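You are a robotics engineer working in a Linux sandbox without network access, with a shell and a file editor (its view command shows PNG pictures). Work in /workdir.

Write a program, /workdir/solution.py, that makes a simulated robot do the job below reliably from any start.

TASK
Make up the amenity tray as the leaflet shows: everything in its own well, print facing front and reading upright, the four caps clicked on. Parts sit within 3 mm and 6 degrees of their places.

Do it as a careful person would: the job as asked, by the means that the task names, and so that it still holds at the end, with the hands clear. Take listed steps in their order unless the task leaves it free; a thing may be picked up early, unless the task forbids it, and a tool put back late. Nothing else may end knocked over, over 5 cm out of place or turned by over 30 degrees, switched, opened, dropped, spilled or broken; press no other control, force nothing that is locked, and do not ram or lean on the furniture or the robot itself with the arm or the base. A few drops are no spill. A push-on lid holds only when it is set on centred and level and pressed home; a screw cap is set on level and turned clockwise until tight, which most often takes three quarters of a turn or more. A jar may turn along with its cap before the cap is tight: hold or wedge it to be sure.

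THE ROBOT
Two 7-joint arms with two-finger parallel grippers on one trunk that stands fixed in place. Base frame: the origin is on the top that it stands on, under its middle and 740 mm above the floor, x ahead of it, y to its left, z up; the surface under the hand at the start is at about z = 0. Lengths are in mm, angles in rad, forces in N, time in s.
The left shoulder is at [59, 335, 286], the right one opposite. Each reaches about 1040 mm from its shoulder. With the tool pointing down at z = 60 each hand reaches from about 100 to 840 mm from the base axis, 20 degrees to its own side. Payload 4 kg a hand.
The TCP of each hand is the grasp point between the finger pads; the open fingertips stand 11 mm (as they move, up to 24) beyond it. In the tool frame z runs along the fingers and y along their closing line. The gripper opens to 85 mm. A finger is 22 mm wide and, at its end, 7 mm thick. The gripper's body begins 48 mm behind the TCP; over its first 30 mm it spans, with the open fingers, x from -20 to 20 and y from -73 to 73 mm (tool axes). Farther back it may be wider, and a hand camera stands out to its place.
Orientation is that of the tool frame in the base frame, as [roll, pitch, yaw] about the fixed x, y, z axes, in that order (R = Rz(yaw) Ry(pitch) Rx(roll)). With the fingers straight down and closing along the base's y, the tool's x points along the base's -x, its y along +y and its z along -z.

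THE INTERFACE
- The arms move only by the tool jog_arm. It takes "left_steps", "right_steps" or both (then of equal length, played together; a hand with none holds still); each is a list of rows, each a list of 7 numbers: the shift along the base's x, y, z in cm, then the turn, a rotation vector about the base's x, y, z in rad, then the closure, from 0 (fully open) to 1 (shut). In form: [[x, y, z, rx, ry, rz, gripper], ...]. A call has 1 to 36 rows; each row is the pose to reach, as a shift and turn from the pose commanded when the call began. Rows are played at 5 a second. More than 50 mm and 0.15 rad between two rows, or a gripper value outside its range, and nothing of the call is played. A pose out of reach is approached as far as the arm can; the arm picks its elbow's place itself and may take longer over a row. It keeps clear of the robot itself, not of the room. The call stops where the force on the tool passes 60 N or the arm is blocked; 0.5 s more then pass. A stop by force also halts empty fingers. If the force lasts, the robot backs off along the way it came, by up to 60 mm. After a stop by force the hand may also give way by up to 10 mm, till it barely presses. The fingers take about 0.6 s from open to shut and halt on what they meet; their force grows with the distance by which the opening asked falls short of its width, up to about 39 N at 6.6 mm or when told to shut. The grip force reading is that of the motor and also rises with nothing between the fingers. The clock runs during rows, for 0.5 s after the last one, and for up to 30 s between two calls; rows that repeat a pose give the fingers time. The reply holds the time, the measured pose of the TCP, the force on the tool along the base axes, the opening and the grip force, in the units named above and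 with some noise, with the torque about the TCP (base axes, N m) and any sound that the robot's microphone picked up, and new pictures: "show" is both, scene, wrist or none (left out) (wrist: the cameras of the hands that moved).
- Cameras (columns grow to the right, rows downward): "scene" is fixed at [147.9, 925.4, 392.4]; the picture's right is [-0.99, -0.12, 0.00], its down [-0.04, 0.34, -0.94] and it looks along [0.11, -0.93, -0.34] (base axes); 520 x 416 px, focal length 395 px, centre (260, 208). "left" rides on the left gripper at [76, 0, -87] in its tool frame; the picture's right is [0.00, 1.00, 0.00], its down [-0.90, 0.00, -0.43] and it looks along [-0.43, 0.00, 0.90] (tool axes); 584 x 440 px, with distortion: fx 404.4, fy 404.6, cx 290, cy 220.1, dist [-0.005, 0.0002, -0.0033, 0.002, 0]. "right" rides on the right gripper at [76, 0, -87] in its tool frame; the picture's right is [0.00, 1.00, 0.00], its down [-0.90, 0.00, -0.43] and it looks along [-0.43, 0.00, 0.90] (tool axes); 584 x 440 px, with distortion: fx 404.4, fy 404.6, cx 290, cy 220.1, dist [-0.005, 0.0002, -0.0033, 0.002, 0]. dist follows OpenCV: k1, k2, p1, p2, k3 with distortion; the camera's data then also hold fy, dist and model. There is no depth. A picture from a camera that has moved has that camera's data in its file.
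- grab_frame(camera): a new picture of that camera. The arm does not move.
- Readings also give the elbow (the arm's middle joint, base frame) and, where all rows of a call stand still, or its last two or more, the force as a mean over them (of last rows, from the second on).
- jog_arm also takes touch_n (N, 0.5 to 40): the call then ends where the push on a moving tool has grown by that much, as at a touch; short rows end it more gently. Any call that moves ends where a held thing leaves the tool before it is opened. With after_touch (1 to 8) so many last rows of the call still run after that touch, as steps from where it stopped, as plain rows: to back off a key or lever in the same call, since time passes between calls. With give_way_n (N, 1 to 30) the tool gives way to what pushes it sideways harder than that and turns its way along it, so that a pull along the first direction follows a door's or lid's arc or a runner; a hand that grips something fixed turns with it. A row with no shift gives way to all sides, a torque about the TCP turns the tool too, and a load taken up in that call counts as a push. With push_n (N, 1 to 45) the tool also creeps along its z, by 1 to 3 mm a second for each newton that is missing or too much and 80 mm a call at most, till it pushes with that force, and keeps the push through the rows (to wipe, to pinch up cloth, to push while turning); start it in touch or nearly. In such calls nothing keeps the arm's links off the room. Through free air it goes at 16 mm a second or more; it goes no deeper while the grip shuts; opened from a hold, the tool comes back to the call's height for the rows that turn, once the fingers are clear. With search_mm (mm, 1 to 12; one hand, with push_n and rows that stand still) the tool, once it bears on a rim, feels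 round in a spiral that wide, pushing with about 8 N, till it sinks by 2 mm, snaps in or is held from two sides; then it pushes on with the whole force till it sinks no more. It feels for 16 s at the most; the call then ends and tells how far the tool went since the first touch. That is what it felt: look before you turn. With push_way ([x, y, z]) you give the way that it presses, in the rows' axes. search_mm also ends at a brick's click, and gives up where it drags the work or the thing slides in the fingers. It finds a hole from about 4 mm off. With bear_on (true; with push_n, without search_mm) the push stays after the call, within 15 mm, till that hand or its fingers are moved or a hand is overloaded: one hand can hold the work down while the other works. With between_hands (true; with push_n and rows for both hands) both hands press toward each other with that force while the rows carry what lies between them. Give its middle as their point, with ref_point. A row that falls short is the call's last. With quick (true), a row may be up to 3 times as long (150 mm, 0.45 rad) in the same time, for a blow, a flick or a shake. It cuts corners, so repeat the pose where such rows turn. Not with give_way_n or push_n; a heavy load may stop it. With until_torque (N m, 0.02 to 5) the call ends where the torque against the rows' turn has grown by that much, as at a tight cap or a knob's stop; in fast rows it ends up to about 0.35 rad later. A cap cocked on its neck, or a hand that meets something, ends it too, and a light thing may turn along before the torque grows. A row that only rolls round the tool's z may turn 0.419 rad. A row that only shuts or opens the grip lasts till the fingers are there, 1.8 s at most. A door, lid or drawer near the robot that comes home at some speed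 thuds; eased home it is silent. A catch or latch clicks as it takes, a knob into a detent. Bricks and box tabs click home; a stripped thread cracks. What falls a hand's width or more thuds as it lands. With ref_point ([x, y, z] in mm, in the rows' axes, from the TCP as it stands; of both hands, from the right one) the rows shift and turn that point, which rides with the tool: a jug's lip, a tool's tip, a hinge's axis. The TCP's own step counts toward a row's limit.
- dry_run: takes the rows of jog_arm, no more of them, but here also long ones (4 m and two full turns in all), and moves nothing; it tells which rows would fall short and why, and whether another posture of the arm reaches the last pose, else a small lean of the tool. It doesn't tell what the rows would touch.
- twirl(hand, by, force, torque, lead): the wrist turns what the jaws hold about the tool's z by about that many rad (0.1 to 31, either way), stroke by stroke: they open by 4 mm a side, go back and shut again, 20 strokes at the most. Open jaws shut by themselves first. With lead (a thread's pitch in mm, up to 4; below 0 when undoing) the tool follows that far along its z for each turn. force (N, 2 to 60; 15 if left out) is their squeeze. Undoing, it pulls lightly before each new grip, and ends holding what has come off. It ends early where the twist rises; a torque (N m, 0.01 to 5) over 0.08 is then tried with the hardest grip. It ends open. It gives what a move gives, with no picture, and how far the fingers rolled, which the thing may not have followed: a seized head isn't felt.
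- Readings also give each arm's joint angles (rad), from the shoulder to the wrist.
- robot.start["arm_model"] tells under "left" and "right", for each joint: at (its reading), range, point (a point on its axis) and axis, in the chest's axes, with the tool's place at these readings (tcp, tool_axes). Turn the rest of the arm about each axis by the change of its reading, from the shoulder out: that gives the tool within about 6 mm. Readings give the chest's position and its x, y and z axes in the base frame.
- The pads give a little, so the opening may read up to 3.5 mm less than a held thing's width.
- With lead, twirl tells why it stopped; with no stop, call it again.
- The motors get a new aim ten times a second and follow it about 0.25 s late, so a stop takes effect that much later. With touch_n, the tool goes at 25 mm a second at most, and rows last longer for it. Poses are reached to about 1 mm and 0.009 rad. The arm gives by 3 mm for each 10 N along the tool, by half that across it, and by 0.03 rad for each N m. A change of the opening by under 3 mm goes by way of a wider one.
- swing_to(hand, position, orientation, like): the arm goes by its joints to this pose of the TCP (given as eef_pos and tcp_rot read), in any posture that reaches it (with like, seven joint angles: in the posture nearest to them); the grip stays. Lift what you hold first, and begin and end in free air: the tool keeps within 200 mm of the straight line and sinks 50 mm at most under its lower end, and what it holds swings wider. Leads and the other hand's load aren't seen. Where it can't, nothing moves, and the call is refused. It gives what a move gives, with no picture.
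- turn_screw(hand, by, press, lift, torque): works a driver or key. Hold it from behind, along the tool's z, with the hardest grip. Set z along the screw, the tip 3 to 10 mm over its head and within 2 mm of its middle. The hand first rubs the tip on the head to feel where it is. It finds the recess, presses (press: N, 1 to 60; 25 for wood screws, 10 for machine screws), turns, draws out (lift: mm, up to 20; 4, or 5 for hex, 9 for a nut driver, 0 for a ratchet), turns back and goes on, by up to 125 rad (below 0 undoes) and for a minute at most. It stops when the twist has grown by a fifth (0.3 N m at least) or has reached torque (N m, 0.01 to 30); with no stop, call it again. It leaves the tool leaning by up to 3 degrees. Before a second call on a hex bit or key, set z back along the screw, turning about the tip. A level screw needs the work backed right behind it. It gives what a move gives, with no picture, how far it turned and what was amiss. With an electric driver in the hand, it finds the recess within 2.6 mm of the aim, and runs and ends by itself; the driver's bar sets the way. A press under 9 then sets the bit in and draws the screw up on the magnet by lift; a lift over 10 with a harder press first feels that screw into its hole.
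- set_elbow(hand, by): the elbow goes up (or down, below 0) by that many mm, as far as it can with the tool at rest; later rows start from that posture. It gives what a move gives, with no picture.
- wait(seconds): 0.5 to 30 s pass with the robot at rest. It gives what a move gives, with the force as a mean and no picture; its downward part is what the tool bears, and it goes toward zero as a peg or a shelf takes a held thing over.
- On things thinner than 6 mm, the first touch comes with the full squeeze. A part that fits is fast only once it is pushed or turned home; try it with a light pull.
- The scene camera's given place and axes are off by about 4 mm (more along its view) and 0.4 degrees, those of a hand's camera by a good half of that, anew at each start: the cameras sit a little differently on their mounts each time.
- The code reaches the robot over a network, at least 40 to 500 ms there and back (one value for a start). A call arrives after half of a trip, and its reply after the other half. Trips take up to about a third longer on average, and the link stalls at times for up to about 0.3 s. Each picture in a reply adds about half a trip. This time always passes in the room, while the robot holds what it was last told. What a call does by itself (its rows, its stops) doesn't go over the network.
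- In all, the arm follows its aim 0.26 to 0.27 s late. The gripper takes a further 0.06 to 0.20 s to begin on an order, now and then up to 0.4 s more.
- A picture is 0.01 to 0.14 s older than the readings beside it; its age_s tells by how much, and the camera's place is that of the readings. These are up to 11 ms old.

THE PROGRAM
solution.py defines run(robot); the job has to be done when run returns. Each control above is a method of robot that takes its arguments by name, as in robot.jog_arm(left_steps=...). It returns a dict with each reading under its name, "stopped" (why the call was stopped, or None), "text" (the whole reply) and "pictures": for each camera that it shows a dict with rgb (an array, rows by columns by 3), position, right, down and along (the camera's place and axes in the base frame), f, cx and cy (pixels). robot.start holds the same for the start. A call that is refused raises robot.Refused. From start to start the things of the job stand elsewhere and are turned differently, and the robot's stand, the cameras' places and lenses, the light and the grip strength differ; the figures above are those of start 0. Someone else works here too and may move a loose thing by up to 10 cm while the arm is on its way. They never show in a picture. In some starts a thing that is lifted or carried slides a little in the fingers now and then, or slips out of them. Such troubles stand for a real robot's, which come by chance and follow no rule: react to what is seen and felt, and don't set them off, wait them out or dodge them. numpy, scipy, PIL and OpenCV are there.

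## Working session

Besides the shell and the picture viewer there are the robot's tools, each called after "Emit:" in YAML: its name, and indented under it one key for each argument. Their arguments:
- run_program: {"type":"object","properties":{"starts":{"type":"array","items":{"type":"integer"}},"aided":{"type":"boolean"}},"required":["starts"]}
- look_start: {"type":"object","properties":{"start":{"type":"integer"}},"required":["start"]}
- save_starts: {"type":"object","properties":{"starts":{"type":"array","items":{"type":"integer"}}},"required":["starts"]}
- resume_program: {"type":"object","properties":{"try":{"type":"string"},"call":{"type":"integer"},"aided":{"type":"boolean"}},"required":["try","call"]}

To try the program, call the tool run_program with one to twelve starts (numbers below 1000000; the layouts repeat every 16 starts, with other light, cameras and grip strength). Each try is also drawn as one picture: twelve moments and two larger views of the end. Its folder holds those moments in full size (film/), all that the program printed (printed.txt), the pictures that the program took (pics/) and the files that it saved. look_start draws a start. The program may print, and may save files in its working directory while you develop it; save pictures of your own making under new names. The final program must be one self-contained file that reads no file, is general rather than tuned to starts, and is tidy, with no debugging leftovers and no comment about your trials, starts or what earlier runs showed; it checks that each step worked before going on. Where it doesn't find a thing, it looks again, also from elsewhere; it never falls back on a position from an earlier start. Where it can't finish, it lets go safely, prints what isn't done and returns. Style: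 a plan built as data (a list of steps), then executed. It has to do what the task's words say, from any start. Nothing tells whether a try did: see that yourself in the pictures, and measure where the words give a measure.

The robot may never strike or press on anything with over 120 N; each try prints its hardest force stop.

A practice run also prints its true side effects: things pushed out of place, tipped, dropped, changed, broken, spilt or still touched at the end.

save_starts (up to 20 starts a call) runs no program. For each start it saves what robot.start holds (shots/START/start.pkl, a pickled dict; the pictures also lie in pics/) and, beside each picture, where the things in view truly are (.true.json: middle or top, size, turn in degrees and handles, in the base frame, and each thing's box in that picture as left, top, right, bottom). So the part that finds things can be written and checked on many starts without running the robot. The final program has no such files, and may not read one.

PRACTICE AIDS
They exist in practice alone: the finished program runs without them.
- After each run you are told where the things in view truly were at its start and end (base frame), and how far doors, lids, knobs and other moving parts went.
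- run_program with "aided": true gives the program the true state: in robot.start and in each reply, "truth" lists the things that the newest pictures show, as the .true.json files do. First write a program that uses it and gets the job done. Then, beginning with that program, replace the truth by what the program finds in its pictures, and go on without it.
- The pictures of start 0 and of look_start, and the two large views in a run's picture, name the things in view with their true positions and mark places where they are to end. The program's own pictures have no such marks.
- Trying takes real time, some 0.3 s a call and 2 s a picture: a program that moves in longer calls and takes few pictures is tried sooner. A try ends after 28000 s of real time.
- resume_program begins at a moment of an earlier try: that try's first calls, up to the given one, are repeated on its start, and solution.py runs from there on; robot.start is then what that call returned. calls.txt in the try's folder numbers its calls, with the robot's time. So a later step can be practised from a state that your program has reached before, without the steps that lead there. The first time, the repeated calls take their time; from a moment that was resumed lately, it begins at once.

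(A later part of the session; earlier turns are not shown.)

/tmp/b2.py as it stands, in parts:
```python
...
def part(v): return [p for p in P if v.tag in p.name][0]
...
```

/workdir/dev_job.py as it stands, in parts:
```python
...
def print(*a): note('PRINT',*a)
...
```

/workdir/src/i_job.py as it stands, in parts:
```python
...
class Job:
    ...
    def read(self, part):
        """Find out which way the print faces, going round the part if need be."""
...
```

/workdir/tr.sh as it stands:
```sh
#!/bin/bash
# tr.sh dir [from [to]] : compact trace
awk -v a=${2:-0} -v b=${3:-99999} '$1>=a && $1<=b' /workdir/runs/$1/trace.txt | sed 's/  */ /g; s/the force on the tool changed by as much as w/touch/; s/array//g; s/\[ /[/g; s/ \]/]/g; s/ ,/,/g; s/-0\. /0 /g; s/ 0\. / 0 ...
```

Emit:
run_program:
  starts: [16,17,18,19,21,23,25,26,27,28,29,30]
  aided: true

```text
start 16: the program ran to its end; ended at 868 s after 441 calls; force stops 0; side effects: none; picture: runs/012_start16/film.png
truly, at the start (base frame, mm): amenity tray middle [342.0, -40.0, 9.0], turned -81.0 degrees; little shampoo bottle middle [516.0, 311.0, 36.0], turned 110.0 degrees; little conditioner bottle middle [355.0, 256.0, 36.0], turned 151.0 degrees; little bath gel bottle middle [442.0, 364.0, 36.0], turned 28.0 degrees; little body lotion bottle middle [507.0, 148.0, 36.0], turned -101.0 degrees; tooth glass middle [578.0, -282.0, 43.0], turned -180.0 degrees; tooth glass middle [572.0, -420.0, 43.0], turned 164.0 degrees; blue dental kit middle [592.0, 320.0, 13.0], turned 107.0 degrees; white dental kit middle [177.0, 371.0, 13.0], turned 93.0 degrees; cotton pads box middle [228.0, -495.0, 28.0], turned -149.0 degrees; china soap dish middle [200.0, -318.0, 13.0], turned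 -56.0 degrees; welcome card middle [504.0, -189.0, 38.0], turned -87.0 degrees; little black cap middle [242.0, 275.0, 8.0], turned 89.0 degrees; little black cap middle [430.0, 227.0, 8.0], turned 87.0 degrees; little black cap middle [233.0, 339.0, 8.0], turned 91.0 degrees; little black cap middle [366.0, 386.0, 8.0], turned 77.0 degrees
truly, at the end (base frame, mm): amenity tray middle [342.0, -40.0, 9.0], turned -81.0 degrees; little shampoo bottle middle [374.0, 136.0, 42.0], turned -80.0 degrees; little conditioner bottle middle [381.0, 91.0, 42.0], turned -81.0 degrees; little bath gel bottle middle [387.0, 45.0, 42.0], turned -79.0 degrees; little body lotion bottle middle [394.0, 0.0, 42.0], turned -79.0 degrees; tooth glass middle [415.0, -187.0, 49.0], turned -154.0 degrees; tooth glass middle [404.0, -117.0, 49.0], turned 83.0 degrees; blue dental kit middle [314.0, 56.0, 19.0], turned -81.0 degrees; white dental kit middle [263.0, 50.0, 19.0], turned -81.0 degrees; shower cap box middle [347.0, -192.0, 34.0], turned -81.0 degrees; cotton pads box middle [298.0, -198.0, 34.0], turned -81.0 degrees; china soap dish middle [309.0, -100.0, 19.0], turned 99.0 degrees; yellow soap middle [310.0, -101.0, 33.0], turned -81.0 degrees; welcome card middle [410.0, -49.0, 41.0], turned -80.0 degrees; little black cap middle [394.0, 0.0, 75.0], turned -2.0 degrees; little black cap middle [374.0, 136.0, 75.0], turned 116.0 degrees

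start 17: the program ran to its end; ended at 1825 s after 853 calls; force stops 0; side effects: none; picture: runs/012_start17/film.png
truly, at the start (base frame, mm): amenity tray middle [343.0, -43.0, 9.0], turned -98.0 degrees; little shampoo bottle middle [415.0, 265.0, 36.0], turned -12.0 degrees; little conditioner bottle middle [214.0, 328.0, 36.0], turned 60.0 degrees; little bath gel bottle middle [159.0, 37.0, 36.0], turned 80.0 degrees; little body lotion bottle middle [502.0, 160.0, 36.0], turned -95.0 degrees; tooth glass middle [600.0, -427.0, 43.0], turned 69.0 degrees; tooth glass middle [339.0, -561.0, 43.0], turned -2.0 degrees; blue dental kit middle [361.0, 491.0, 13.0], turned -165.0 degrees; white dental kit middle [539.0, 340.0, 13.0], turned 95.0 degrees; shower cap box middle [519.0, -421.0, 28.0], turned 3.0 degrees; cotton pads box middle [443.0, -366.0, 28.0], turned -109.0 degrees; china soap dish middle [161.0, -241.0, 13.0], turned 107.0 degrees; yellow soap middle [341.0, -405.0, 11.0], turned -152.0 degrees; welcome card middle [495.0, -150.0, 38.0], turned -90.0 degrees; little black cap middle [258.0, 213.0, 8.0], turned 88.0 degrees; little black cap middle [465.0, 298.0, 8.0], turned 116.0 degrees
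truly, at the end (base frame, mm): amenity tray middle [343.0, -43.0, 9.0], turned -98.0 degrees; little shampoo bottle middle [423.0, 117.0, 42.0], turned -98.0 degrees; little conditioner bottle middle [418.0, 72.0, 42.0], turned -98.0 degrees; little bath gel bottle middle [411.0, 27.0, 42.0], turned -98.0 degrees; little body lotion bottle middle [405.0, -18.0, 42.0], turned -98.0 degrees; tooth glass middle [372.0, -205.0, 49.0], turned 31.0 degrees; tooth glass middle [382.0, -134.0, 49.0], turned 5.0 degrees; blue dental kit middle [344.0, 59.0, 19.0], turned -98.0 degrees; white dental kit middle [293.0, 65.0, 19.0], turned -97.0 degrees; shower cap box middle [304.0, -188.0, 34.0], turned -98.0 degrees; cotton pads box middle [256.0, -183.0, 34.0], turned -98.0 degrees; china soap dish middle [293.0, -92.0, 19.0], turned -98.0 degrees; yellow soap middle [294.0, -92.0, 33.0], turned 82.0 degrees; welcome card middle [409.0, -68.0, 47.0], turned -99.0 degrees; little black cap middle [405.0, -18.0, 76.0], turned 75.0 degrees; little black cap middle [418.0, 72.0, 75.0], turned 124.0 degrees

start 18: the program ran to its end; ended at 955 s after 429 calls; force stops 0; side effects: none; picture: runs/012_start18/film.png
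truly, at the start (base frame, mm): amenity tray middle [320.0, -100.0, 9.0], turned -90.0 degrees; little shampoo bottle middle [304.0, 151.0, 36.0], turned 33.0 degrees; little conditioner bottle middle [479.0, -14.0, 36.0], turned -87.0 degrees; little bath gel bottle middle [413.0, 140.0, 36.0], turned -106.0 degrees; little body lotion bottle middle [162.0, -57.0, 36.0], turned 64.0 degrees; tooth glass middle [532.0, -442.0, 43.0], turned -173.0 degrees; tooth glass middle [109.0, -420.0, 43.0], turned 178.0 degrees; blue dental kit middle [576.0, 182.0, 13.0], turned -161.0 degrees; white dental kit middle [581.0, 358.0, 13.0], turned 152.0 degrees; shower cap box middle [360.0, -376.0, 28.0], turned 124.0 degrees; cotton pads box middle [360.0, -499.0, 28.0], turned -84.0 degrees; china soap dish middle [274.0, -386.0, 13.0], turned -29.0 degrees; yellow soap middle [439.0, -394.0, 11.0], turned 91.0 degrees; welcome card middle [483.0, -177.0, 38.0], turned -99.0 degrees; little black cap middle [244.0, 162.0, 8.0], turned -35.0 degrees; little black cap middle [280.0, 297.0, 8.0], turned 111.0 degrees
truly, at the end (base frame, mm): amenity tray middle [320.0, -100.0, 9.0], turned -90.0 degrees; little shampoo bottle middle [379.0, 70.0, 42.0], turned -91.0 degrees; little conditioner bottle middle [379.0, 23.0, 42.0], turned -90.0 degrees; little bath gel bottle middle [378.0, -23.0, 42.0], turned -91.0 degrees; little body lotion bottle middle [378.0, -68.0, 42.0], turned -89.0 degrees; tooth glass middle [371.0, -184.0, 49.0], turned -143.0 degrees; tooth glass middle [370.0, -258.0, 49.0], turned 134.0 degrees; blue dental kit middle [308.0, 1.0, 19.0], turned -90.0 degrees; white dental kit middle [255.0, -1.0, 19.0], turned -90.0 degrees; shower cap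 box middle [302.0, -251.0, 34.0], turned -90.0 degrees; cotton pads box middle [253.0, -250.0, 34.0], turned -90.0 degrees; china soap dish middle [278.0, -155.0, 19.0], turned -90.0 degrees; yellow soap middle [277.0, -155.0, 33.0], turned -90.0 degrees; welcome card middle [386.0, -120.0, 41.0], turned -90.0 degrees; little black cap middle [378.0, -68.0, 75.0], turned -32.0 degrees; little black cap middle [379.0, 23.0, 75.0], turned -10.0 degrees

start 19: the program ran to its end; ended at 932 s after 441 calls; force stops 0; side effects: none; picture: runs/012_start19/film.png
truly, at the start (base frame, mm): amenity tray middle [270.0, -66.0, 9.0], turned 101.0 degrees; little conditioner bottle middle [320.0, 234.0, 36.0], turned 115.0 degrees; little bath gel bottle middle [435.0, 250.0, 36.0], turned -173.0 degrees; little body lotion bottle middle [384.0, 187.0, 36.0], turned -139.0 degrees; tooth glass middle [475.0, -253.0, 43.0], turned -177.0 degrees; tooth glass middle [575.0, -346.0, 43.0], turned 139.0 degrees; blue dental kit middle [577.0, 296.0, 13.0], turned 84.0 degrees; white dental kit middle [185.0, 330.0, 13.0], turned 80.0 degrees; shower cap box middle [290.0, -387.0, 28.0], turned -134.0 degrees; cotton pads box middle [398.0, -501.0, 28.0], turned -21.0 degrees; china soap dish middle [379.0, -413.0, 13.0], turned 105.0 degrees; yellow soap middle [207.0, -530.0, 11.0], turned 164.0 degrees; welcome card middle [454.0, -142.0, 38.0], turned -115.0 degrees; little black cap middle [368.0, 262.0, 8.0], turned -83.0 degrees; little black cap middle [380.0, 341.0, 8.0], turned -77.0 degrees; little black cap middle [391.0, 440.0, 8.0], turned -108.0 degrees
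truly, at the end (base frame, mm): amenity tray middle [270.0, -66.0, 9.0], turned 101.0 degrees; little shampoo bottle middle [244.0, -244.0, 42.0], turned 101.0 degrees; little conditioner bottle middle [236.0, -200.0, 42.0], turned 103.0 degrees; little bath gel bottle middle [228.0, -154.0, 42.0], turned 102.0 degrees; little body lotion bottle middle [220.0, -108.0, 42.0], turned 100.0 degrees; tooth glass middle [205.0, 8.0, 49.0], turned -166.0 degrees; tooth glass middle [192.0, 78.0, 49.0], turned 105.0 degrees; blue dental kit middle [301.0, -163.0, 19.0], turned 101.0 degrees; white dental kit middle [351.0, -152.0, 19.0], turned 101.0 degrees; shower cap box middle [259.0, 84.0, 34.0], turned 101.0 degrees; cotton pads box middle [309.0, 94.0, 34.0], turned 102.0 degrees; china soap dish middle [300.0, -4.0, 19.0], turned 101.0 degrees; yellow soap middle [299.0, -4.0, 33.0], turned -80.0 degrees; welcome card middle [201.0, -60.0, 41.0], turned 100.0 degrees; little black cap middle [244.0, -244.0, 75.0], turned -135.0 degrees; little black cap middle [236.0, -200.0, 75.0], turned 15.0 degrees

start 21: the program ran to its end; ended at 893 s after 469 calls; force stops 0; side effects: none; picture: runs/012_start21/film.png
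truly, at the start (base frame, mm): amenity tray middle [320.0, -50.0, 9.0], turned -90.0 degrees; little shampoo bottle middle [670.0, 280.0, 36.0], turned -58.0 degrees; little bath gel bottle middle [420.0, 397.0, 36.0], turned 79.0 degrees; little body lotion bottle middle [181.0, 32.0, 36.0], turned 61.0 degrees; tooth glass middle [461.0, -414.0, 43.0], turned 86.0 degrees; tooth glass middle [544.0, -274.0, 43.0], turned -164.0 degrees; blue dental kit middle [555.0, 370.0, 13.0], turned -107.0 degrees; white dental kit middle [387.0, 246.0, 13.0], turned -134.0 degrees; shower cap box middle [140.0, -418.0, 28.0], turned -107.0 degrees; cotton pads box middle [179.0, -302.0, 28.0], turned -50.0 degrees; china soap dish middle [285.0, -347.0, 13.0], turned -4.0 degrees; yellow soap middle [344.0, -572.0, 11.0], turned -86.0 degrees; welcome card middle [498.0, -163.0, 38.0], turned -100.0 degrees; little black cap middle [260.0, 336.0, 8.0], turned 54.0 degrees; little black cap middle [346.0, 351.0, 8.0], turned 95.0 degrees; little black cap middle [318.0, 434.0, 8.0], turned 121.0 degrees
truly, at the end (base frame, mm): amenity tray middle [320.0, -50.0, 9.0], turned -90.0 degrees; little shampoo bottle middle [378.0, 121.0, 42.0], turned -90.0 degrees; little conditioner bottle middle [377.0, 74.0, 42.0], turned -90.0 degrees; little bath gel bottle middle [378.0, 28.0, 42.0], turned -89.0 degrees; little body lotion bottle middle [378.0, -19.0, 42.0], turned -91.0 degrees; tooth glass middle [371.0, -207.0, 49.0], turned 86.0 degrees; tooth glass middle [369.0, -135.0, 50.0], turned 166.0 degrees; blue dental kit middle [308.0, 50.0, 19.0], turned -90.0 degrees; white dental kit middle [255.0, 50.0, 19.0], turned -90.0 degrees; shower cap box middle [302.0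, -200.0, 34.0], turned -90.0 degrees; cotton pads box middle [252.0, -199.0, 34.0], turned -90.0 degrees; china soap dish middle [278.0, -106.0, 19.0], turned 90.0 degrees; yellow soap middle [278.0, -106.0, 33.0], turned -90.0 degrees; welcome card middle [386.0, -69.0, 41.0], turned -89.0 degrees; little black cap middle [378.0, 28.0, 75.0], turned -65.0 degrees; little black cap middle [378.0, 121.0, 75.0], turned -98.0 degrees

start 23: the program ran to its end; ended at 837 s after 438 calls; force stops 0; side effects: none; picture: runs/012_start23/film.png
truly, at the start (base frame, mm): amenity tray middle [347.0, -121.0, 9.0], turned -92.0 degrees; little shampoo bottle middle [419.0, 251.0, 36.0], turned -174.0 degrees; little conditioner bottle middle [495.0, 358.0, 36.0], turned -133.0 degrees; little bath gel bottle middle [484.0, -43.0, 36.0], turned -52.0 degrees; tooth glass middle [470.0, -574.0, 43.0], turned -102.0 degrees; tooth glass middle [275.0, -631.0, 43.0], turned -110.0 degrees; blue dental kit middle [659.0, 70.0, 13.0], turned -40.0 degrees; white dental kit middle [437.0, 143.0, 13.0], turned 173.0 degrees; shower cap box middle [206.0, -525.0, 28.0], turned 176.0 degrees; cotton pads box middle [471.0, -457.0, 28.0], turned 57.0 degrees; china soap dish middle [307.0, -521.0, 13.0], turned 103.0 degrees; yellow soap middle [299.0, -384.0, 11.0], turned 180.0 degrees; welcome card middle [507.0, -190.0, 38.0], turned -86.0 degrees; little black cap middle [182.0, 154.0, 8.0], turned 65.0 degrees; little black cap middle [286.0, 197.0, 8.0], turned 110.0 degrees; little black cap middle [168.0, 225.0, 8.0], turned 119.0 degrees
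truly, at the end (base frame, mm): amenity tray middle [345.0, -121.0, 9.0], turned -92.0 degrees; little shampoo bottle middle [409.0, 47.0, 42.0], turned -93.0 degrees; little conditioner bottle middle [408.0, 1.0, 42.0], turned -92.0 degrees; little bath gel bottle middle [406.0, -45.0, 42.0], turned -91.0 degrees; little body lotion bottle middle [405.0, -91.0, 42.0], turned -92.0 degrees; tooth glass middle [393.0, -209.0, 49.0], turned -178.0 degrees; tooth glass middle [391.0, -281.0, 49.0], turned -82.0 degrees; blue dental kit middle [337.0, -20.0, 19.0], turned -92.0 degrees; white dental kit middle [284.0, -19.0, 19.0], turned -92.0 degrees; shower cap box middle [322.0, -270.0, 34.0], turned -92.0 degrees; cotton pads box middle [272.0, -268.0, 34.0], turned -92.0 degrees; china soap dish middle [301.0, -175.0, 19.0], turned 88.0 degrees; yellow soap middle [302.0, -176.0, 33.0], turned -93.0 degrees; welcome card middle [411.0, -143.0, 41.0], turned -92.0 degrees; little black cap middle [405.0, -91.0, 75.0], turned 66.0 degrees; little black cap middle [409.0, 47.0, 75.0], turned -39.0 degrees

start 25: the program ran to its end; ended at 857 s after 419 calls; force stops 0; side effects: none; picture: runs/012_start25/film.png
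truly, at the start (base frame, mm): amenity tray middle [276.0, -83.0, 9.0], turned -100.0 degrees; little shampoo bottle middle [501.0, -17.0, 36.0], turned -96.0 degrees; little conditioner bottle middle [368.0, 189.0, 36.0], turned 178.0 degrees; little bath gel bottle middle [209.0, 307.0, 36.0], turned 10.0 degrees; little body lotion bottle middle [357.0, 405.0, 36.0], turned 48.0 degrees; tooth glass middle [434.0, -373.0, 43.0], turned 126.0 degrees; tooth glass middle [574.0, -351.0, 43.0], turned 41.0 degrees; blue dental kit middle [597.0, 277.0, 13.0], turned 121.0 degrees; white dental kit middle [495.0, 104.0, 13.0], turned -92.0 degrees; shower cap box middle [470.0, -598.0, 28.0], turned 39.0 degrees; cotton pads box middle [301.0, -452.0, 28.0], turned 44.0 degrees; china soap dish middle [199.0, -377.0, 13.0], turned 158.0 degrees; yellow soap middle [226.0, -542.0, 11.0], turned -161.0 degrees; welcome card middle [446.0, -165.0, 38.0], turned -99.0 degrees; little black cap middle [404.0, 341.0, 8.0], turned 104.0 degrees; little black cap middle [277.0, 301.0, 8.0], turned 82.0 degrees
truly, at the end (base frame, mm): amenity tray middle [276.0, -83.0, 9.0], turned -100.0 degrees; little shampoo bottle middle [364.0, 74.0, 42.0], turned -100.0 degrees; little conditioner bottle middle [356.0, 29.0, 42.0], turned -101.0 degrees; little bath gel bottle middle [347.0, -18.0, 42.0], turned -100.0 degrees; little body lotion bottle middle [339.0, -63.0, 42.0], turned -99.0 degrees; tooth glass middle [310.0, -176.0, 49.0], turned 101.0 degrees; tooth glass middle [298.0, -247.0, 49.0], turned 136.0 degrees; blue dental kit middle [281.0, 17.0, 19.0], turned -100.0 degrees; white dental kit middle [231.0, 26.0, 19.0], turned -100.0 degrees; shower cap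 box middle [232.0, -228.0, 34.0], turned -101.0 degrees; cotton pads box middle [183.0, -218.0, 34.0], turned -100.0 degrees; china soap dish middle [225.0, -130.0, 19.0], turned -100.0 degrees; yellow soap middle [225.0, -129.0, 33.0], turned -101.0 degrees; welcome card middle [337.0, -114.0, 41.0], turned -100.0 degrees; little black cap middle [347.0, -18.0, 75.0], turned 112.0 degrees; little black cap middle [339.0, -63.0, 75.0], turned -25.0 degrees

start 26: the program ran to its end; ended at 988 s after 444 calls; force stops 0; side effects: none; picture: runs/012_start26/film.png
truly, at the start (base frame, mm): amenity tray middle [298.0, -292.0, 9.0], turned -106.0 degrees; little shampoo bottle middle [478.0, -34.0, 36.0], turned 38.0 degrees; little conditioner bottle middle [157.0, 11.0, 36.0], turned 43.0 degrees; little bath gel bottle middle [327.0, -3.0, 36.0], turned 41.0 degrees; little body lotion bottle middle [90.0, 182.0, 36.0], turned -178.0 degrees; tooth glass middle [490.0, -498.0, 43.0], turned 85.0 degrees; tooth glass middle [370.0, -745.0, 43.0], turned 59.0 degrees; blue dental kit middle [552.0, 75.0, 13.0], turned -92.0 degrees; white dental kit middle [448.0, 133.0, 13.0], turned 60.0 degrees; cotton pads box middle [641.0, -532.0, 28.0], turned -88.0 degrees; china soap dish middle [87.0, -471.0, 13.0], turned -178.0 degrees; yellow soap middle [399.0, -566.0, 11.0], turned -117.0 degrees; welcome card middle [485.0, -251.0, 38.0], turned -82.0 degrees; little black cap middle [237.0, 46.0, 8.0], turned 76.0 degrees; little black cap middle [265.0, 101.0, 8.0], turned 95.0 degrees; little black cap middle [326.0, 163.0, 8.0], turned 59.0 degrees
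truly, at the end (base frame, mm): amenity tray middle [297.0, -292.0, 9.0], turned -106.0 degrees; little shampoo bottle middle [400.0, -144.0, 42.0], turned -106.0 degrees; little conditioner bottle middle [387.0, -190.0, 42.0], turned -109.0 degrees; little bath gel bottle middle [375.0, -234.0, 42.0], turned -106.0 degrees; little body lotion bottle middle [362.0, -278.0, 42.0], turned -108.0 degrees; tooth glass middle [323.0, -388.0, 49.0], turned 99.0 degrees; tooth glass middle [301.0, -457.0, 49.0], turned 57.0 degrees; blue dental kit middle [314.0, -193.0, 19.0], turned -106.0 degrees; white dental kit middle [262.0, -178.0, 19.0], turned -106.0 degrees; shower cap box middle [237.0, -432.0, 34.0], turned -106.0 degrees; cotton pads box middle [641.0, -532.0, 28.0], turned -88.0 degrees; china soap dish middle [242.0, -333.0, 19.0], turned 74.0 degrees; yellow soap middle [242.0, -333.0, 33.0], turned -107.0 degrees; welcome card middle [355.0, -329.0, 41.0], turned -106.0 degrees; little black cap middle [375.0, -234.0, 75.0], turned 75.0 degrees; little black cap middle [362.0, -278.0, 75.0], turned 92.0 degrees

start 27: the program ran to its end; ended at 937 s after 563 calls; force stops 0; side effects: none; picture: runs/012_start27/film.png
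truly, at the start (base frame, mm): amenity tray middle [247.0, -159.0, 9.0], turned -89.0 degrees; little shampoo bottle middle [128.0, 218.0, 36.0], turned -37.0 degrees; little conditioner bottle middle [388.0, -43.0, 36.0], turned -47.0 degrees; little bath gel bottle middle [455.0, -34.0, 36.0], turned 39.0 degrees; little body lotion bottle middle [352.0, 332.0, 36.0], turned -161.0 degrees; tooth glass middle [377.0, -421.0, 43.0], turned 78.0 degrees; blue dental kit middle [557.0, 253.0, 13.0], turned 126.0 degrees; white dental kit middle [378.0, 161.0, 13.0], turned -77.0 degrees; china soap dish middle [266.0, -496.0, 13.0], turned -101.0 degrees; yellow soap middle [566.0, -475.0, 11.0], turned -62.0 degrees; welcome card middle [412.0, -271.0, 38.0], turned -80.0 degrees; little black cap middle [124.0, 128.0, 8.0], turned 65.0 degrees; little black cap middle [221.0, 187.0, 8.0], turned 57.0 degrees; little black cap middle [332.0, 279.0, 8.0], turned -10.0 degrees; little black cap middle [248.0, 253.0, 8.0], turned 99.0 degrees; leaflet middle [600.0, -111.0, 133.0], turned -92.0 degrees
truly, at the end (base frame, mm): amenity tray middle [248.0, -159.0, 9.0], turned -89.0 degrees; little shampoo bottle middle [303.0, 11.0, 42.0], turned -90.0 degrees; little conditioner bottle middle [304.0, -34.0, 42.0], turned -92.0 degrees; little bath gel bottle middle [305.0, -81.0, 42.0], turned -88.0 degrees; little body lotion bottle middle [306.0, -125.0, 42.0], turned -88.0 degrees; tooth glass middle [300.0, -314.0, 49.0], turned -137.0 degrees; tooth glass middle [299.0, -243.0, 49.0], turned 124.0 degrees; blue dental kit middle [235.0, -60.0, 19.0], turned -89.0 degrees; white dental kit middle [183.0, -60.0, 19.0], turned -89.0 degrees; shower cap box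 middle [231.0, -308.0, 34.0], turned -90.0 degrees; cotton pads box middle [182.0, -309.0, 34.0], turned -89.0 degrees; china soap dish middle [206.0, -214.0, 19.0], turned -89.0 degrees; yellow soap middle [206.0, -214.0, 33.0], turned -89.0 degrees; welcome card middle [314.0, -178.0, 41.0], turned -89.0 degrees; little black cap middle [306.0, -125.0, 75.0], turned 68.0 degrees; little black cap middle [305.0, -81.0, 75.0], turned 60.0 degrees

start 28: the program ran to its end; ended at 2412 s after 1160 calls; force stops 0; side effects: none; picture: runs/012_start28/film.png
truly, at the start (base frame, mm): amenity tray middle [347.0, 130.0, 9.0], turned -91.0 degrees; little shampoo bottle middle [270.0, 468.0, 36.0], turned 70.0 degrees; little conditioner bottle middle [57.0, 511.0, 36.0], turned -137.0 degrees; little bath gel bottle middle [119.0, 494.0, 36.0], turned 94.0 degrees; little body lotion bottle middle [343.0, 433.0, 36.0], turned -153.0 degrees; tooth glass middle [604.0, -230.0, 43.0], turned -17.0 degrees; tooth glass middle [195.0, -91.0, 43.0], turned 32.0 degrees; blue dental kit middle [546.0, 544.0, 13.0], turned -42.0 degrees; white dental kit middle [429.0, 458.0, 13.0], turned -102.0 degrees; shower cap box middle [466.0, -180.0, 28.0], turned 110.0 degrees; cotton pads box middle [316.0, -151.0, 28.0], turned -86.0 degrees; china soap dish middle [549.0, -67.0, 13.0], turned 88.0 degrees; yellow soap middle [63.0, -182.0, 11.0], turned -129.0 degrees; welcome card middle [489.0, 56.0, 38.0], turned -88.0 degrees; little black cap middle [213.0, 463.0, 8.0], turned 61.0 degrees; little black cap middle [263.0, 563.0, 8.0], turned 112.0 degrees
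truly, at the end (base frame, mm): amenity tray middle [347.0, 129.0, 9.0], turned -90.0 degrees; little shampoo bottle middle [406.0, 298.0, 42.0], turned -89.0 degrees; little conditioner bottle middle [406.0, 252.0, 42.0], turned -90.0 degrees; little bath gel bottle middle [405.0, 206.0, 42.0], turned -91.0 degrees; little body lotion bottle middle [404.0, 161.0, 42.0], turned -91.0 degrees; tooth glass middle [396.0, -29.0, 49.0], turned -17.0 degrees; tooth glass middle [397.0, 43.0, 49.0], turned 32.0 degrees; blue dental kit middle [336.0, 228.0, 19.0], turned -90.0 degrees; white dental kit middle [284.0, 229.0, 19.0], turned -90.0 degrees; shower cap box middle [329.0, -20.0, 34.0], turned -90.0 degrees; cotton pads box middle [279.0, -22.0, 34.0], turned -90.0 degrees; china soap dish middle [305.0, 74.0, 19.0], turned -89.0 degrees; yellow soap middle [307.0, 75.0, 33.0], turned 91.0 degrees; welcome card middle [413.0, 108.0, 41.0], turned -90.0 degrees; little black cap middle [302.0, 344.0, 8.0], turned -67.0 degrees; little black cap middle [406.0, 252.0, 75.0], turned -66.0 degrees

start 29: the program ran to its end; ended at 1662 s after 817 calls; force stops 0; side effects: none; picture: runs/012_start29/film.png
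truly, at the start (base frame, mm): amenity tray middle [320.0, 53.0, 9.0], turned -89.0 degrees; little shampoo bottle middle [446.0, 339.0, 36.0], turned 86.0 degrees; little conditioner bottle middle [160.0, 107.0, 36.0], turned 119.0 degrees; little bath gel bottle middle [167.0, 540.0, 36.0], turned -143.0 degrees; little body lotion bottle middle [392.0, 428.0, 36.0], turned 140.0 degrees; tooth glass middle [422.0, -320.0, 43.0], turned -99.0 degrees; tooth glass middle [350.0, -432.0, 43.0], turned -57.0 degrees; blue dental kit middle [480.0, 153.0, 13.0], turned -105.0 degrees; white dental kit middle [218.0, 310.0, 13.0], turned -168.0 degrees; shower cap box middle [325.0, -274.0, 28.0], turned -113.0 degrees; cotton pads box middle [511.0, -243.0, 28.0], turned -66.0 degrees; china soap dish middle [100.0, -167.0, 13.0], turned 73.0 degrees; yellow soap middle [234.0, -340.0, 11.0], turned -13.0 degrees; welcome card middle [504.0, -30.0, 38.0], turned -70.0 degrees; little black cap middle [365.0, 373.0, 8.0], turned 60.0 degrees; little black cap middle [422.0, 481.0, 8.0], turned 98.0 degrees
truly, at the end (base frame, mm): amenity tray middle [319.0, 52.0, 9.0], turned -90.0 degrees; little shampoo bottle middle [378.0, 223.0, 42.0], turned -88.0 degrees; little conditioner bottle middle [377.0, 176.0, 42.0], turned -91.0 degrees; little bath gel bottle middle [376.0, 131.0, 42.0], turned -90.0 degrees; little body lotion bottle middle [377.0, 83.0, 42.0], turned -90.0 degrees; tooth glass middle [369.0, -31.0, 49.0], turned -128.0 degrees; tooth glass middle [369.0, -104.0, 49.0], turned -57.0 degrees; blue dental kit middle [307.0, 151.0, 19.0], turned -90.0 degrees; white dental kit middle [255.0, 152.0, 19.0], turned -90.0 degrees; shower cap box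 middle [300.0, -98.0, 34.0], turned -90.0 degrees; cotton pads box middle [251.0, -99.0, 40.0], turned -91.0 degrees; china soap dish middle [276.0, -3.0, 19.0], turned 88.0 degrees; yellow soap middle [277.0, -2.0, 33.0], turned -91.0 degrees; welcome card middle [385.0, 33.0, 41.0], turned -90.0 degrees; little black cap middle [377.0, 223.0, 76.0], turned 136.0 degrees; little black cap middle [377.0, 176.0, 75.0], turned 97.0 degrees

start 30: the program ran to its end; ended at 1131 s after 489 calls; force stops 0; side effects: none; picture: runs/012_start30/film.png
truly, at the start (base frame, mm): amenity tray middle [351.0, -82.0, 9.0], turned -85.0 degrees; little shampoo bottle middle [131.0, 141.0, 36.0], turned -174.0 degrees; little conditioner bottle middle [424.0, 189.0, 36.0], turned -90.0 degrees; little bath gel bottle middle [171.0, -192.0, 36.0], turned 96.0 degrees; little body lotion bottle middle [187.0, 238.0, 36.0], turned 24.0 degrees; tooth glass middle [57.0, -461.0, 43.0], turned -78.0 degrees; tooth glass middle [617.0, -367.0, 43.0], turned -13.0 degrees; blue dental kit middle [180.0, 433.0, 13.0], turned 161.0 degrees; white dental kit middle [504.0, 124.0, 13.0], turned 90.0 degrees; shower cap box middle [272.0, -381.0, 28.0], turned 12.0 degrees; cotton pads box middle [420.0, -412.0, 28.0], turned -132.0 degrees; china soap dish middle [178.0, -331.0, 13.0], turned -85.0 degrees; yellow soap middle [545.0, -495.0, 11.0], turned -94.0 degrees; welcome card middle [511.0, -191.0, 38.0], turned -86.0 degrees; little black cap middle [383.0, 278.0, 8.0], turned -158.0 degrees; little black cap middle [279.0, 198.0, 8.0], turned 67.0 degrees
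truly, at the end (base frame, mm): amenity tray middle [351.0, -82.0, 9.0], turned -85.0 degrees; little shampoo bottle middle [395.0, 92.0, 42.0], turned -83.0 degrees; little conditioner bottle middle [398.0, 47.0, 42.0], turned -86.0 degrees; little bath gel bottle middle [401.0, 0.0, 42.0], turned -84.0 degrees; little body lotion bottle middle [406.0, -45.0, 42.0], turned -85.0 degrees; tooth glass middle [413.0, -235.0, 49.0], turned -133.0 degrees; tooth glass middle [408.0, -163.0, 49.0], turned -98.0 degrees; blue dental kit middle [331.0, 15.0, 19.0], turned -85.0 degrees; white dental kit middle [280.0, 12.0, 19.0], turned -85.0 degrees; shower cap box middle [345.0, -234.0, 34.0], turned -85.0 degrees; cotton pads box middle [295.0, -237.0, 34.0], turned -85.0 degrees; china soap dish middle [314.0, -140.0, 19.0], turned 95.0 degrees; yellow soap middle [313.0, -140.0, 33.0], turned -85.0 degrees; welcome card middle [419.0, -97.0, 41.0], turned -85.0 degrees; little black cap middle [395.0, 92.0, 75.0], turned -147.0 degrees; little black cap middle [406.0, -45.0, 75.0], turned 59.0 degrees
```

```bash
cd /workdir; cat > pr.sh <<'E'
#!/bin/bash
# pr.sh 012 : troubles of a batch
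for d in /workdir/runs/$1_*; do b=$(basename $d); echo "## $b"; /workdir/tr.sh $b | grep -E "PRINT|CRASH" | grep -v "made up" | sed 's/PRINT //' | cut -c1-140 | uniq -c -f2 | sed 's/^ *1 //; s/^ *//' | head -${2:-14}; done
E
chmod +x pr.sh; ./pr.sh 012
```

```text
## 012_start16
360 95 yellow soap: stopped in row 9 (right hand): the held thing left the tool; the commanded pose is now the measured one
## 012_start17
262 71 welcome card: it does not sit in its place
11  293 84 welcome card: it is nowhere to be seen
830 259 bath gel: its print is not to the front
853 264 Not done: welcome card.
## 012_start18
## 012_start19
182 54 cap of the conditioner: it is not between the fingers
187 56 cap of the conditioner: it is no longer where it was
## 012_start21
## 012_start23
163 49 cap of the shampoo: it is not between the fingers
170 51 cap of the shampoo: it is no longer where it was
## 012_start25
264 73 right glass: it is no longer where it was
## 012_start26
177 47 cap of the shampoo: the hand did not get where it should be
2  368 89 soap dish: it is no longer where it was
12  434 105 cotton pads box: no hand can get at it
444 108 Not done: cotton pads box.
## 012_start27
339 89 soap dish: stopped in row 1 (right hand): the held thing left the tool; the commanded pose is now the measured one
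## 012_start28
181 54 cap of the conditioner: it is not between the fingers
186 56 cap of the conditioner: it is no longer where it was
216 62 cap of the bath gel: stopped in row 27 (left hand): the held thing left the tool; the commanded pose is now the measured one
11  248 76 cap of the bath gel: it is nowhere to be seen
584 209 cap of the body lotion: stopped in row 14 (left hand): the held thing left the tool; the commanded pose is now the measured one
11  616 223 cap of the body lotion: it is nowhere to be seen
1061 378 soap dish: something is in the way
1160 401 Not done: cap of the bath gel, cap of the body lotion.
## 012_start29
451 111 cotton pads box: it does not sit in its place
11  482 124 cotton pads box: it is nowhere to be seen
817 256 Not done: cotton pads box.
## 012_start30
297 75 right glass: it is no longer where it was
468 116 body lotion: its print is not to the front
```

```bash
cd /workdir && ./tr.sh 012_start17 235 262 | grep -v "sight3" | cut -c1-150; echo; ./tr.sh 012_start29 428 451 | cut -c1-150; echo;  ./tr.sh 012_start26 160 178 | cut -c1-150; ./tr.sh 012_start26 410 434 | grep -v PRINT | cut -c1-150 | uniq | tail -12
```

```text
 239 65 sight1.5 moved [-0.01 0.03 0.23] mark 0.00 sup 0.95 TRUE-EST [-0.9 0.4 0.] yaw 0.2 tilt 0
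 243 66 load [-0.16 0.91 0.58 -0.03 0.11 0.12] sup 1.00 w 2.80 TRUE-EST [-1.3 0.1 -0.4] yaw -0.2 tilt 0
 243 66 tray [-0.33 0.17 -0.07] 0.94
 245 66 move {'touch_n': 3} [-1.18 -0.61 12.38 -0.06 0.11 0.07] w 2.80 touch 
 246 66 move {'push_n': 8, 'search_mm': 3} [-1.51 -0.08 6.38 0.07 -0.29 0.88] w 2.80 
 249 67 load [-0.22 -0.34 -0.81 -0.08 0.28 -0.03] sup 0.85 w 2.80 TRUE-EST [-0.7 1.5 2.2] yaw 0.1 tilt 10
 249 67 tray [-0.17 -0.4 0.07] 0.92
 251 67 move {'touch_n': 3} [0.57 -0.35 5.67 -0.01 0.1 -0.2] w 2.80 touch 
 252 67 move {'push_n': 8, 'search_mm': 3} [3.99 -1.15 1.8 0.04 1.36 0.6] w 3.10 
 255 68 check
 258 69 tray [0.24 0.04 0.12] 0.91
 258 69 sight1.0 [407.64 -72.47 6. 0 0 -99.7] moved [0.16 0.92 -2.02] mark 0.47 sup 0.26 TRUE-EST [-4.6 -2.5 6.] yaw 2.7 tilt 14
 260 70 tray [0.09 -0.22 -0.02] 0.88
 260 70 sight1.0 [407.32 -73.37 6. 0 0 -100.29] moved [0.99 0.94 -2.59] mark 0.52 sup 0.29 TRUE-EST [-4.3 -1.6 6.] yaw 3.3 tilt 14
 262 71 tray [-0.45 -0.06 -0.02] 0.90
 262 71 sight1.0 [407.42 -72.26 6. 0 0 -100.15] moved [0.3 0.96 -2.42] mark 0.49 sup 0.27 TRUE-EST [-4.4 -2.7 6.] yaw 3.1 tilt 14
 262 71 PRINT welcome card: it does not sit in its place

 430 106 move {'touch_n': 3} [-0.98 -0.14 12.07 -0.2 0.09 0.06] w 19.90 touch 
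 431 106 move {'push_n': 8, 'search_mm': 3} [1.75 -1.08 5.48 0.26 0.44 1.5] w 19.80 it sank and bears again, or is held from two 
 434 107 load [-0.58 0.17 2.65 0 0.58 0.03] sup 0.48 w 19.80 TRUE-EST [-1. 1.9 -1.2] yaw -0.3 tilt 11
 434 107 tray [-0.05 -0.09 0.02] 0.88
 440 107 move {'touch_n': 3} [-0.4 -0.26 8.93 0.1 0.09 0.01] w 19.80 touch 
 441 107 move {'push_n': 8, 'search_mm': 3} [3.44 -2.05 5.12 -1.45 0.69 -1.91] w 19.80 
 444 108 check
 447 109 tray [0.26 -1.51 -0.38] 0.92
 447 109 sight1.0 [251.43 -97.94 6. 0 0 -89.2] moved [0.22 0.04 0.85] mark 0.35 sup 0.21 TRUE-EST [-0.4 -1.1 6.] yaw -1.8 tilt 15
 449 110 tray [-0.12 -0.07 0.] 0.89
 449 110 sight1.0 [251.32 -97.91 6. 0 0 -89.32] moved [0.31 0 0.73] mark 0.32 sup 0.20 TRUE-EST [-0.3 -1.1 6.] yaw -1.7 tilt 15
 451 111 tray [-0.14 0.31 0.03] 0.88
 451 111 sight1.0 [252.13 -97.4 6. 0 0 -89.65] moved [-0.1 0.42 0.37] mark 0.45 sup 0.28 TRUE-EST [-1.1 -1.6 6.] yaw -1.4 tilt 15
 451 111 PRINT cotton pads box: it does not sit in its place

 165 44 move {'touch_n': 3} [0.68 1.35 -0.57 -0.04 0.07 0.14] w 29.50 touch 
 168 45 check
 170 46 tray [-0.29 -0.77 -0.09] 0.96
 170 46 sight1.0 [362.15 -277.71 6. 0 0 -106.12] moved [0.18 1.03 0.] mark 1.29 sup 0.90 TRUE-EST [1.9 -0.3 0.] yaw -1.9 tilt 0
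 170 46 print [0. 0 -1.] 0.83 TRUE-EST [1.9 -0.3 0.] yaw -0.9 tilt 0
 170 46 ===== cap of the shampoo t=401.0
 170 46 hold ('left', 23, ([325., 162., 27., 0., 0., 105.]), ([399., -144., 95., 0., 0., 104.]))
 173 46 UNWIND [-1.681, 0.744, -1.726, 1.573, 0.733, 1.674, 1.236] [-0.791, 0.176, -0.002, 1.588, 0.0, 1.381, 2.033] None
 175 47 sight3.0 [326.33 162.46 0 0 0 0.] moved [1.02 0.61 0.] mark 1.06 sup 0.95 TRUE-EST [-0.3 0.5 0.5] yaw 59.0 tilt 0
 175 47 sight [257.79 155.88 0 0 0 0.] moved [0.09 -0.16 0.] mark 1.11 sup 1.00 TRUE-EST [7.2 -54.9 0.5] yaw 95.0 tilt 0
 175 47 sight [266.3 100.67 0 0 0 0.] moved [0.11 -0.33 0.] mark 1.11 sup 1.00 TRUE-EST [-1.3 0.3 0.5] yaw 95.0 tilt 0
 177 47 PRINT cap of the shampoo: the hand did not get where it should be
 424 102 load [-0.26 0.85 0.14 1.38 0.02 0.01] sup 0.56 w 51.10 TRUE-EST [0.2 -0.6 0.2] yaw 0.5 tilt 0
 426 102 move {'touch_n': 3} [-0.25 0.37 0.39 0.29 0.11 -0.11] w 51.10 touch 
 429 103 check
 432 104 tray [0.3 -0.67 0.07] 0.90
 432 104 sight1.0 [235.25 -431.81 6. 0 0 -107.04] moved [0.23 -0.61 -0.71] mark 1.58 sup 0.98 TRUE-EST [1.7 -0.2 0.] yaw 1.0 tilt 0
 432 104 print [0. 0 0.] 0.74 TRUE-EST [1.7 -0.2 0.] yaw 1.0 tilt 0
 432 104 ===== cotton pads box t=947.6
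 434 105 sight3.0 [639.82 -532.45 0 0 0 -87.2] moved [-0.69 -0.78 -0.18] mark 1.61 sup 1.00 TRUE-EST [1.2 0.5 0.] yaw -0.8 tilt 0
 434 105 print [0. 0 0.] 0.57 TRUE-EST [1.2 0.5 0.] yaw -0.8 tilt 0
 434 105 hold None
 434 105 ===== shampoo t=952.0
 434 105 check
```

```bash
cd /workdir && wc -l runs/00[2-5]*/printed.txt; head -50 runs/004_start2/printed.txt | cut -c1-170; cat > /tmp/b.py <<'E'
import glob,re,sys,numpy as np
from collections import defaultdict
A=defaultdict(list)
for d in sorted(glob.glob('runs/'+sys.argv[1]+'_*')):
    L=open(d+'/trace.txt').read().split('\n')
    for i,l in enumerate(L):
        if '=====' in l: part=l.split('===== ')[1].split(' t=')[0]; k='cap' if part.startswith('cap') else part.split()[-1]; k='bottle' if k in('shampoo','conditioner','gel','lotion') else k
        if "'touch_n': 3" in l:
            v=np.array(l.split('[')[1].split(']')[0].split(),float)
            if abs(v[:2]).max()<5: A[k].append(np.r_[v,'search_mm' in L[i+1] or "'touch_n': 3" in L[i+1]])
np.set_printoptions(precision=2,suppress=True)
for k in A:
    a=np.array(A[k]); print(k,len(a),'rim',int(a[:,6].sum()),'std',a[:,[0,1,3,4,5]].std(0),'mean',a[:,:2].mean(0),'z in',np.sort(a[a[:,6]==0,2])[[0,-3,-2,-1]] if (a[:,6]==0).sum()>2 else '', 'rim at',a[a[:,6]==1,:3].round(1).tolist())
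E
python3 /tmp/b.py 012
```

```text
  32 runs/003_start2/printed.txt
  49 runs/004_start2/printed.txt
   0 runs/005_start2/printed.txt
  81 total
{'stopped': None, 'text': 'right hand would fall short: row 2, 3, 4 (row 2: joint 4 at its end (1 is at the shoulder); short by 182.0 mm and 0.0 rad; another posture of t
{'stopped': None, 'text': 'every row is in reach', 'every row is in reach': '', 'pictures': {}}
0 [-0.1  0.2  1.6] [-0.0004  0.002  -0.0006] 4.4 [0.1, -0.1, -1.2]
1 [-0.5  0.4  1.4] [-0.0004  0.002  -0.0006] 5.7 [0.3, -0.1, 0.4]
2 [ 0.4  0.2 -1. ] [-0.0004  0.002  -0.0006] 6.8 [0.1, -0.2, 0.4]
3 [ 0.2 -0.7  0.2] [-0.0004  0.002  -0.0006] 7.9 [0.2, 0.2, -0.1]
4 [0.7 0.3 0.4] [-0.0036 -0.007   0.0006] 8.9 [-0.1, 0.6, 0.2]
5 [-0.5 -0.5 -0.9] [-0.0006  0.002  -0.0004] 10.0 [-0.5, 0.0, -0.1]
down [-0.5 -0.6  4.9] [ 0.0096  0.     -0.0006]
down [-0.6 -0.6 10.8] [ 0.0096  0.     -0.0006]
down [-0.2  0.3 14.8] [ 0.0076  0.     -0.0006]
down [-0.1  0.1 19.8] [ 0.0096  0.     -0.0006]
0 [-0.1  0.   1.2] [ 0.0009  0.0017 -0.0014] 18.3 [0.0, 1.1, 0.2]
1 [0.2 0.1 1. ] [ 0.002  -0.0003 -0.0024] 19.6 [0.6, -0.1, -0.5]
2 [ 0.   0.1 -0.3] [ 0.002  -0.0003 -0.0024] 20.6 [-0.5, -0.3, 0.5]
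3 [ 0.   0.2 -0.2] [-0.0071  0.0011  0.0056] 21.7 [0.0, 0.2, -0.4]
4 [ 0.   0.2 -0.2] [ 0.002  -0.0004 -0.0024] 22.7 [0.5, 0.0, 0.5]
5 [ 0.  -0.9  1.3] [ 0.002  -0.0004 -0.0024] 23.8 [0.0, 0.5, 0.4]
down [-0.2  0.1  3.5] [ 0.002  -0.0005  0.0056]
down [-0.4  0.7  8.9] [ 0.002  -0.0005  0.0056]
down [ 0.5  0.5 13.7] [ 0.002  -0.0005  0.0056]
down [ 0.   0.1 18.2] [ 0.002  -0.0005  0.0056]
0 [-1.5  0.4 -1.1] [-0.0022  0.0034  0.0066] 30.7 [0.6, -0.5, -0.2]
1 [-1.5  0.4 -0.9] [-0.0001  0.0016 -0.0024] 32.0 [-0.6, -0.7, 0.6]
2 [ 0.7 -0.4  0.3] [-0.0001  0.0016 -0.0024] 33.1 [1.3, 0.5, -0.3]
3 [ 0.5 -0.3  0.2] [-0.0001  0.0016  0.0056] 34.2 [-0.4, -0.4, -0.3]
4 [-0.2  1.   0.2] [-0.0035 -0.0069 -0.0024] 35.2 [0.4, -0.5, -0.1]
5 [ 0.2 -0.4  0.3] [-0.0001  0.0016 -0.0004] 36.3 [0.3, 0.0, -0.7]
down [ 0.2 -0.3  5.9] [-0.0021  0.0014 -0.0024]
down [ 1.1 -0.3 10.5] [-0.0001  0.0016 -0.0024]
down [ 0.9 -0.1 16.2] [-0.0021  0.0014 -0.0024]
down [ 0.1  0.1 21.5] [-0.0001  0.0016 -0.0024]
(array([-0.6, -0.2,  0.6]), array([ 0.0004, -0.005 ,  0.0016])) [-0.22, 0.22, -1.246, 1.969, 0.237, 1.11, 2.018] 44.8
(array([-0.6,  0. , -0.2]), array([ 0.0008,  0.0019, -0.0036])) [0.002, 0.452, -0.766, 2.155, 0.482, 0.709, 1.346] 47.0
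(array([ 0.4, -1.6, -0.2]), array([ 0.002 ,  0.0036, -0.0026])) [0.321, 0.347, -0.616, 1.887, 0.234, 0.981, 0.529] 49.6
(array([-0.7, -0.5, -0.5]), array([ 0.0005, -0.0009, -0.0006])) [0.403, 0.346, -0.253, 1.749, 0.096, 1.059, -0.546] 53.0
(array([ 1.6, -1.1, -1.6]), array([-0.0005,  0.002 , -0.0026])) [0.599, 0.522, -0.323, 1.929, 0.237, 0.73, -0.52] 55.0
(array([ 0. , -0.6,  0. ]), array([ 0.0022, -0.0016,  0.0007])) [-0.995, 1.515, -1.834, 1.538, 0.209, 1.543, 2.744]
0.1 76.4 0.0 68.9
0.2 68.3 0.0 70.2
0.3 59.1 0.0 71.8
0.4 51.3 0.0 73.1
0.5 42.0 0.0 74.4
0.6 34.0 0.0 75.6
0.7 25.0 0.0 77.3
0.8 17.4 0.1 78.6
0.9 8.5 0.1 80.0
1 0.0 17.2 81.3
dict_keys(['stopped', 'text', 'taken', 'pictures', 'L']) taken
bottle 50 rim 8 std [0.72 0.56 0.17 0.19 0.18] mean [-0.04  0.03] z in [-1.52  1.49  1.84  2.25] rim at [[2.2, 0.4, 11.8], [0.7, -0.5, 10.3], [-0.8, -0.2, 7.5], [-1.4, 0.6, 9.0], [0.8, 1.3, 11.3], [0.5, -0.4, 9.5], [-1.4, 0.5, 11.8], [0.6, -0.1, 10.9]]
cap 46 rim 8 std [0.72 0.62 0.15 0.15 0.18] mean [0.09 0.12] z in [-1.11  1.33  1.57  2.49] rim at [[0.0, 0.0, 7.2], [-0.6, -1.2, 6.2], [-1.7, -0.9, 7.2], [0.6, -0.1, 7.0], [1.0, 0.6, 7.4], [-0.2, 1.0, 7.4], [0.3, -0.0, 8.8], [0.1, -0.4, 6.5]]
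card 13 rim 8 std [0.54 0.54 0.09 0.09 0.11] mean [-0.11 -0.06] z in [-0.44  0.23  0.4   0.75] rim at [[-0.4, -1.0, 12.1], [-1.2, -0.6, 12.4], [0.6, -0.4, 5.7], [-0.4, 0.7, 13.9], [-0.1, -0.8, 12.0], [-0.1, -0.5, 10.8], [0.4, 0.6, 11.7], [0.9, 0.3, 11.0]]
glass 26 rim 2 std [0.6  0.71 0.19 0.15 0.18] mean [-0.09  0.12] z in [-0.66  1.2   3.84  5.02] rim at [[-0.8, 1.1, 12.5], [-1.6, -0.7, 12.2]]
kit 24 rim 6 std [0.81 0.68 0.15 0.13 0.12] mean [-0.36 -0.02] z in [-2.46 -0.09 -0.08  1.35] rim at [[-2.2, 2.2, 11.4], [-1.3, 0.6, 6.2], [0.2, 0.0, 7.3], [0.4, 0.1, 8.4], [-1.4, -0.8, 10.4], [-0.0, -0.7, 7.0]]
dish 12 rim 4 std [0.69 0.42 0.2  0.13 0.14] mean [ 0.15 -0.03] z in [-1.05  0.09  0.22  1.2 ] rim at [[-1.3, 0.2, 10.7], [-0.5, 0.0, 11.8], [1.4, 0.0, 6.6], [0.8, -0.4, 6.1]]
soap 12 rim 0 std [0.63 0.58 0.18 0.17 0.17] mean [-0.05  0.27] z in [-1.73  0.66  0.91  1.57] rim at []
box 59 rim 36 std [0.54 0.99 0.19 0.13 0.19] mean [-0.02 -0.1 ] z in [-0.82  3.48  5.94  5.95] rim at [[-1.1, 0.5, 11.7], [0.1, 0.7, 11.9], [-0.1, -0.7, 10.1], [-0.0, 0.2, 12.1], [-0.2, -1.7, 9.4], [0.1, 1.0, 8.7], [1.0, -0.2, 9.5], [-0.5, 1.2, 6.4], [0.0, -2.6, 9.8], [0.1, 0.4, 10.8], [0.3, -0.7, 11.2], [-0.2, -0.4, 10.1], [-0.2, 0.7, 11.4], [0.0, 0.3, 6.2], [0.2, 1.1, 6.2], [-0.0, -0.6, 9.4], [-0.4, -1.2, 6.4], [0.6, 0.2, 5.9], [-0.1, 2.3, 6.3], [0.1, -2.2, 5.9], [-0.1, -0.0, 6.1], [0.1, -0.6, 6.1], [1.3, 0.4, 5.9], [-0.1, 0.5, 6.0], [-0.2, 0.6, 6.0], [-0.3, -1.0, 5.8], [-0.5, 0.3, 6.2], [1.3, 0.1, 5.8], [0.4, 1.7, 6.3], [0.1, -2.0, 5.8], [-0.4, 0.0, 5.8], [0.2, 0.0, 5.6], [1.1, 0.4, 5.9], [-0.5, -0.3, 14.7], [-1.0, -0.1, 12.1], [-0.4, -0.3, 8.9]]
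```

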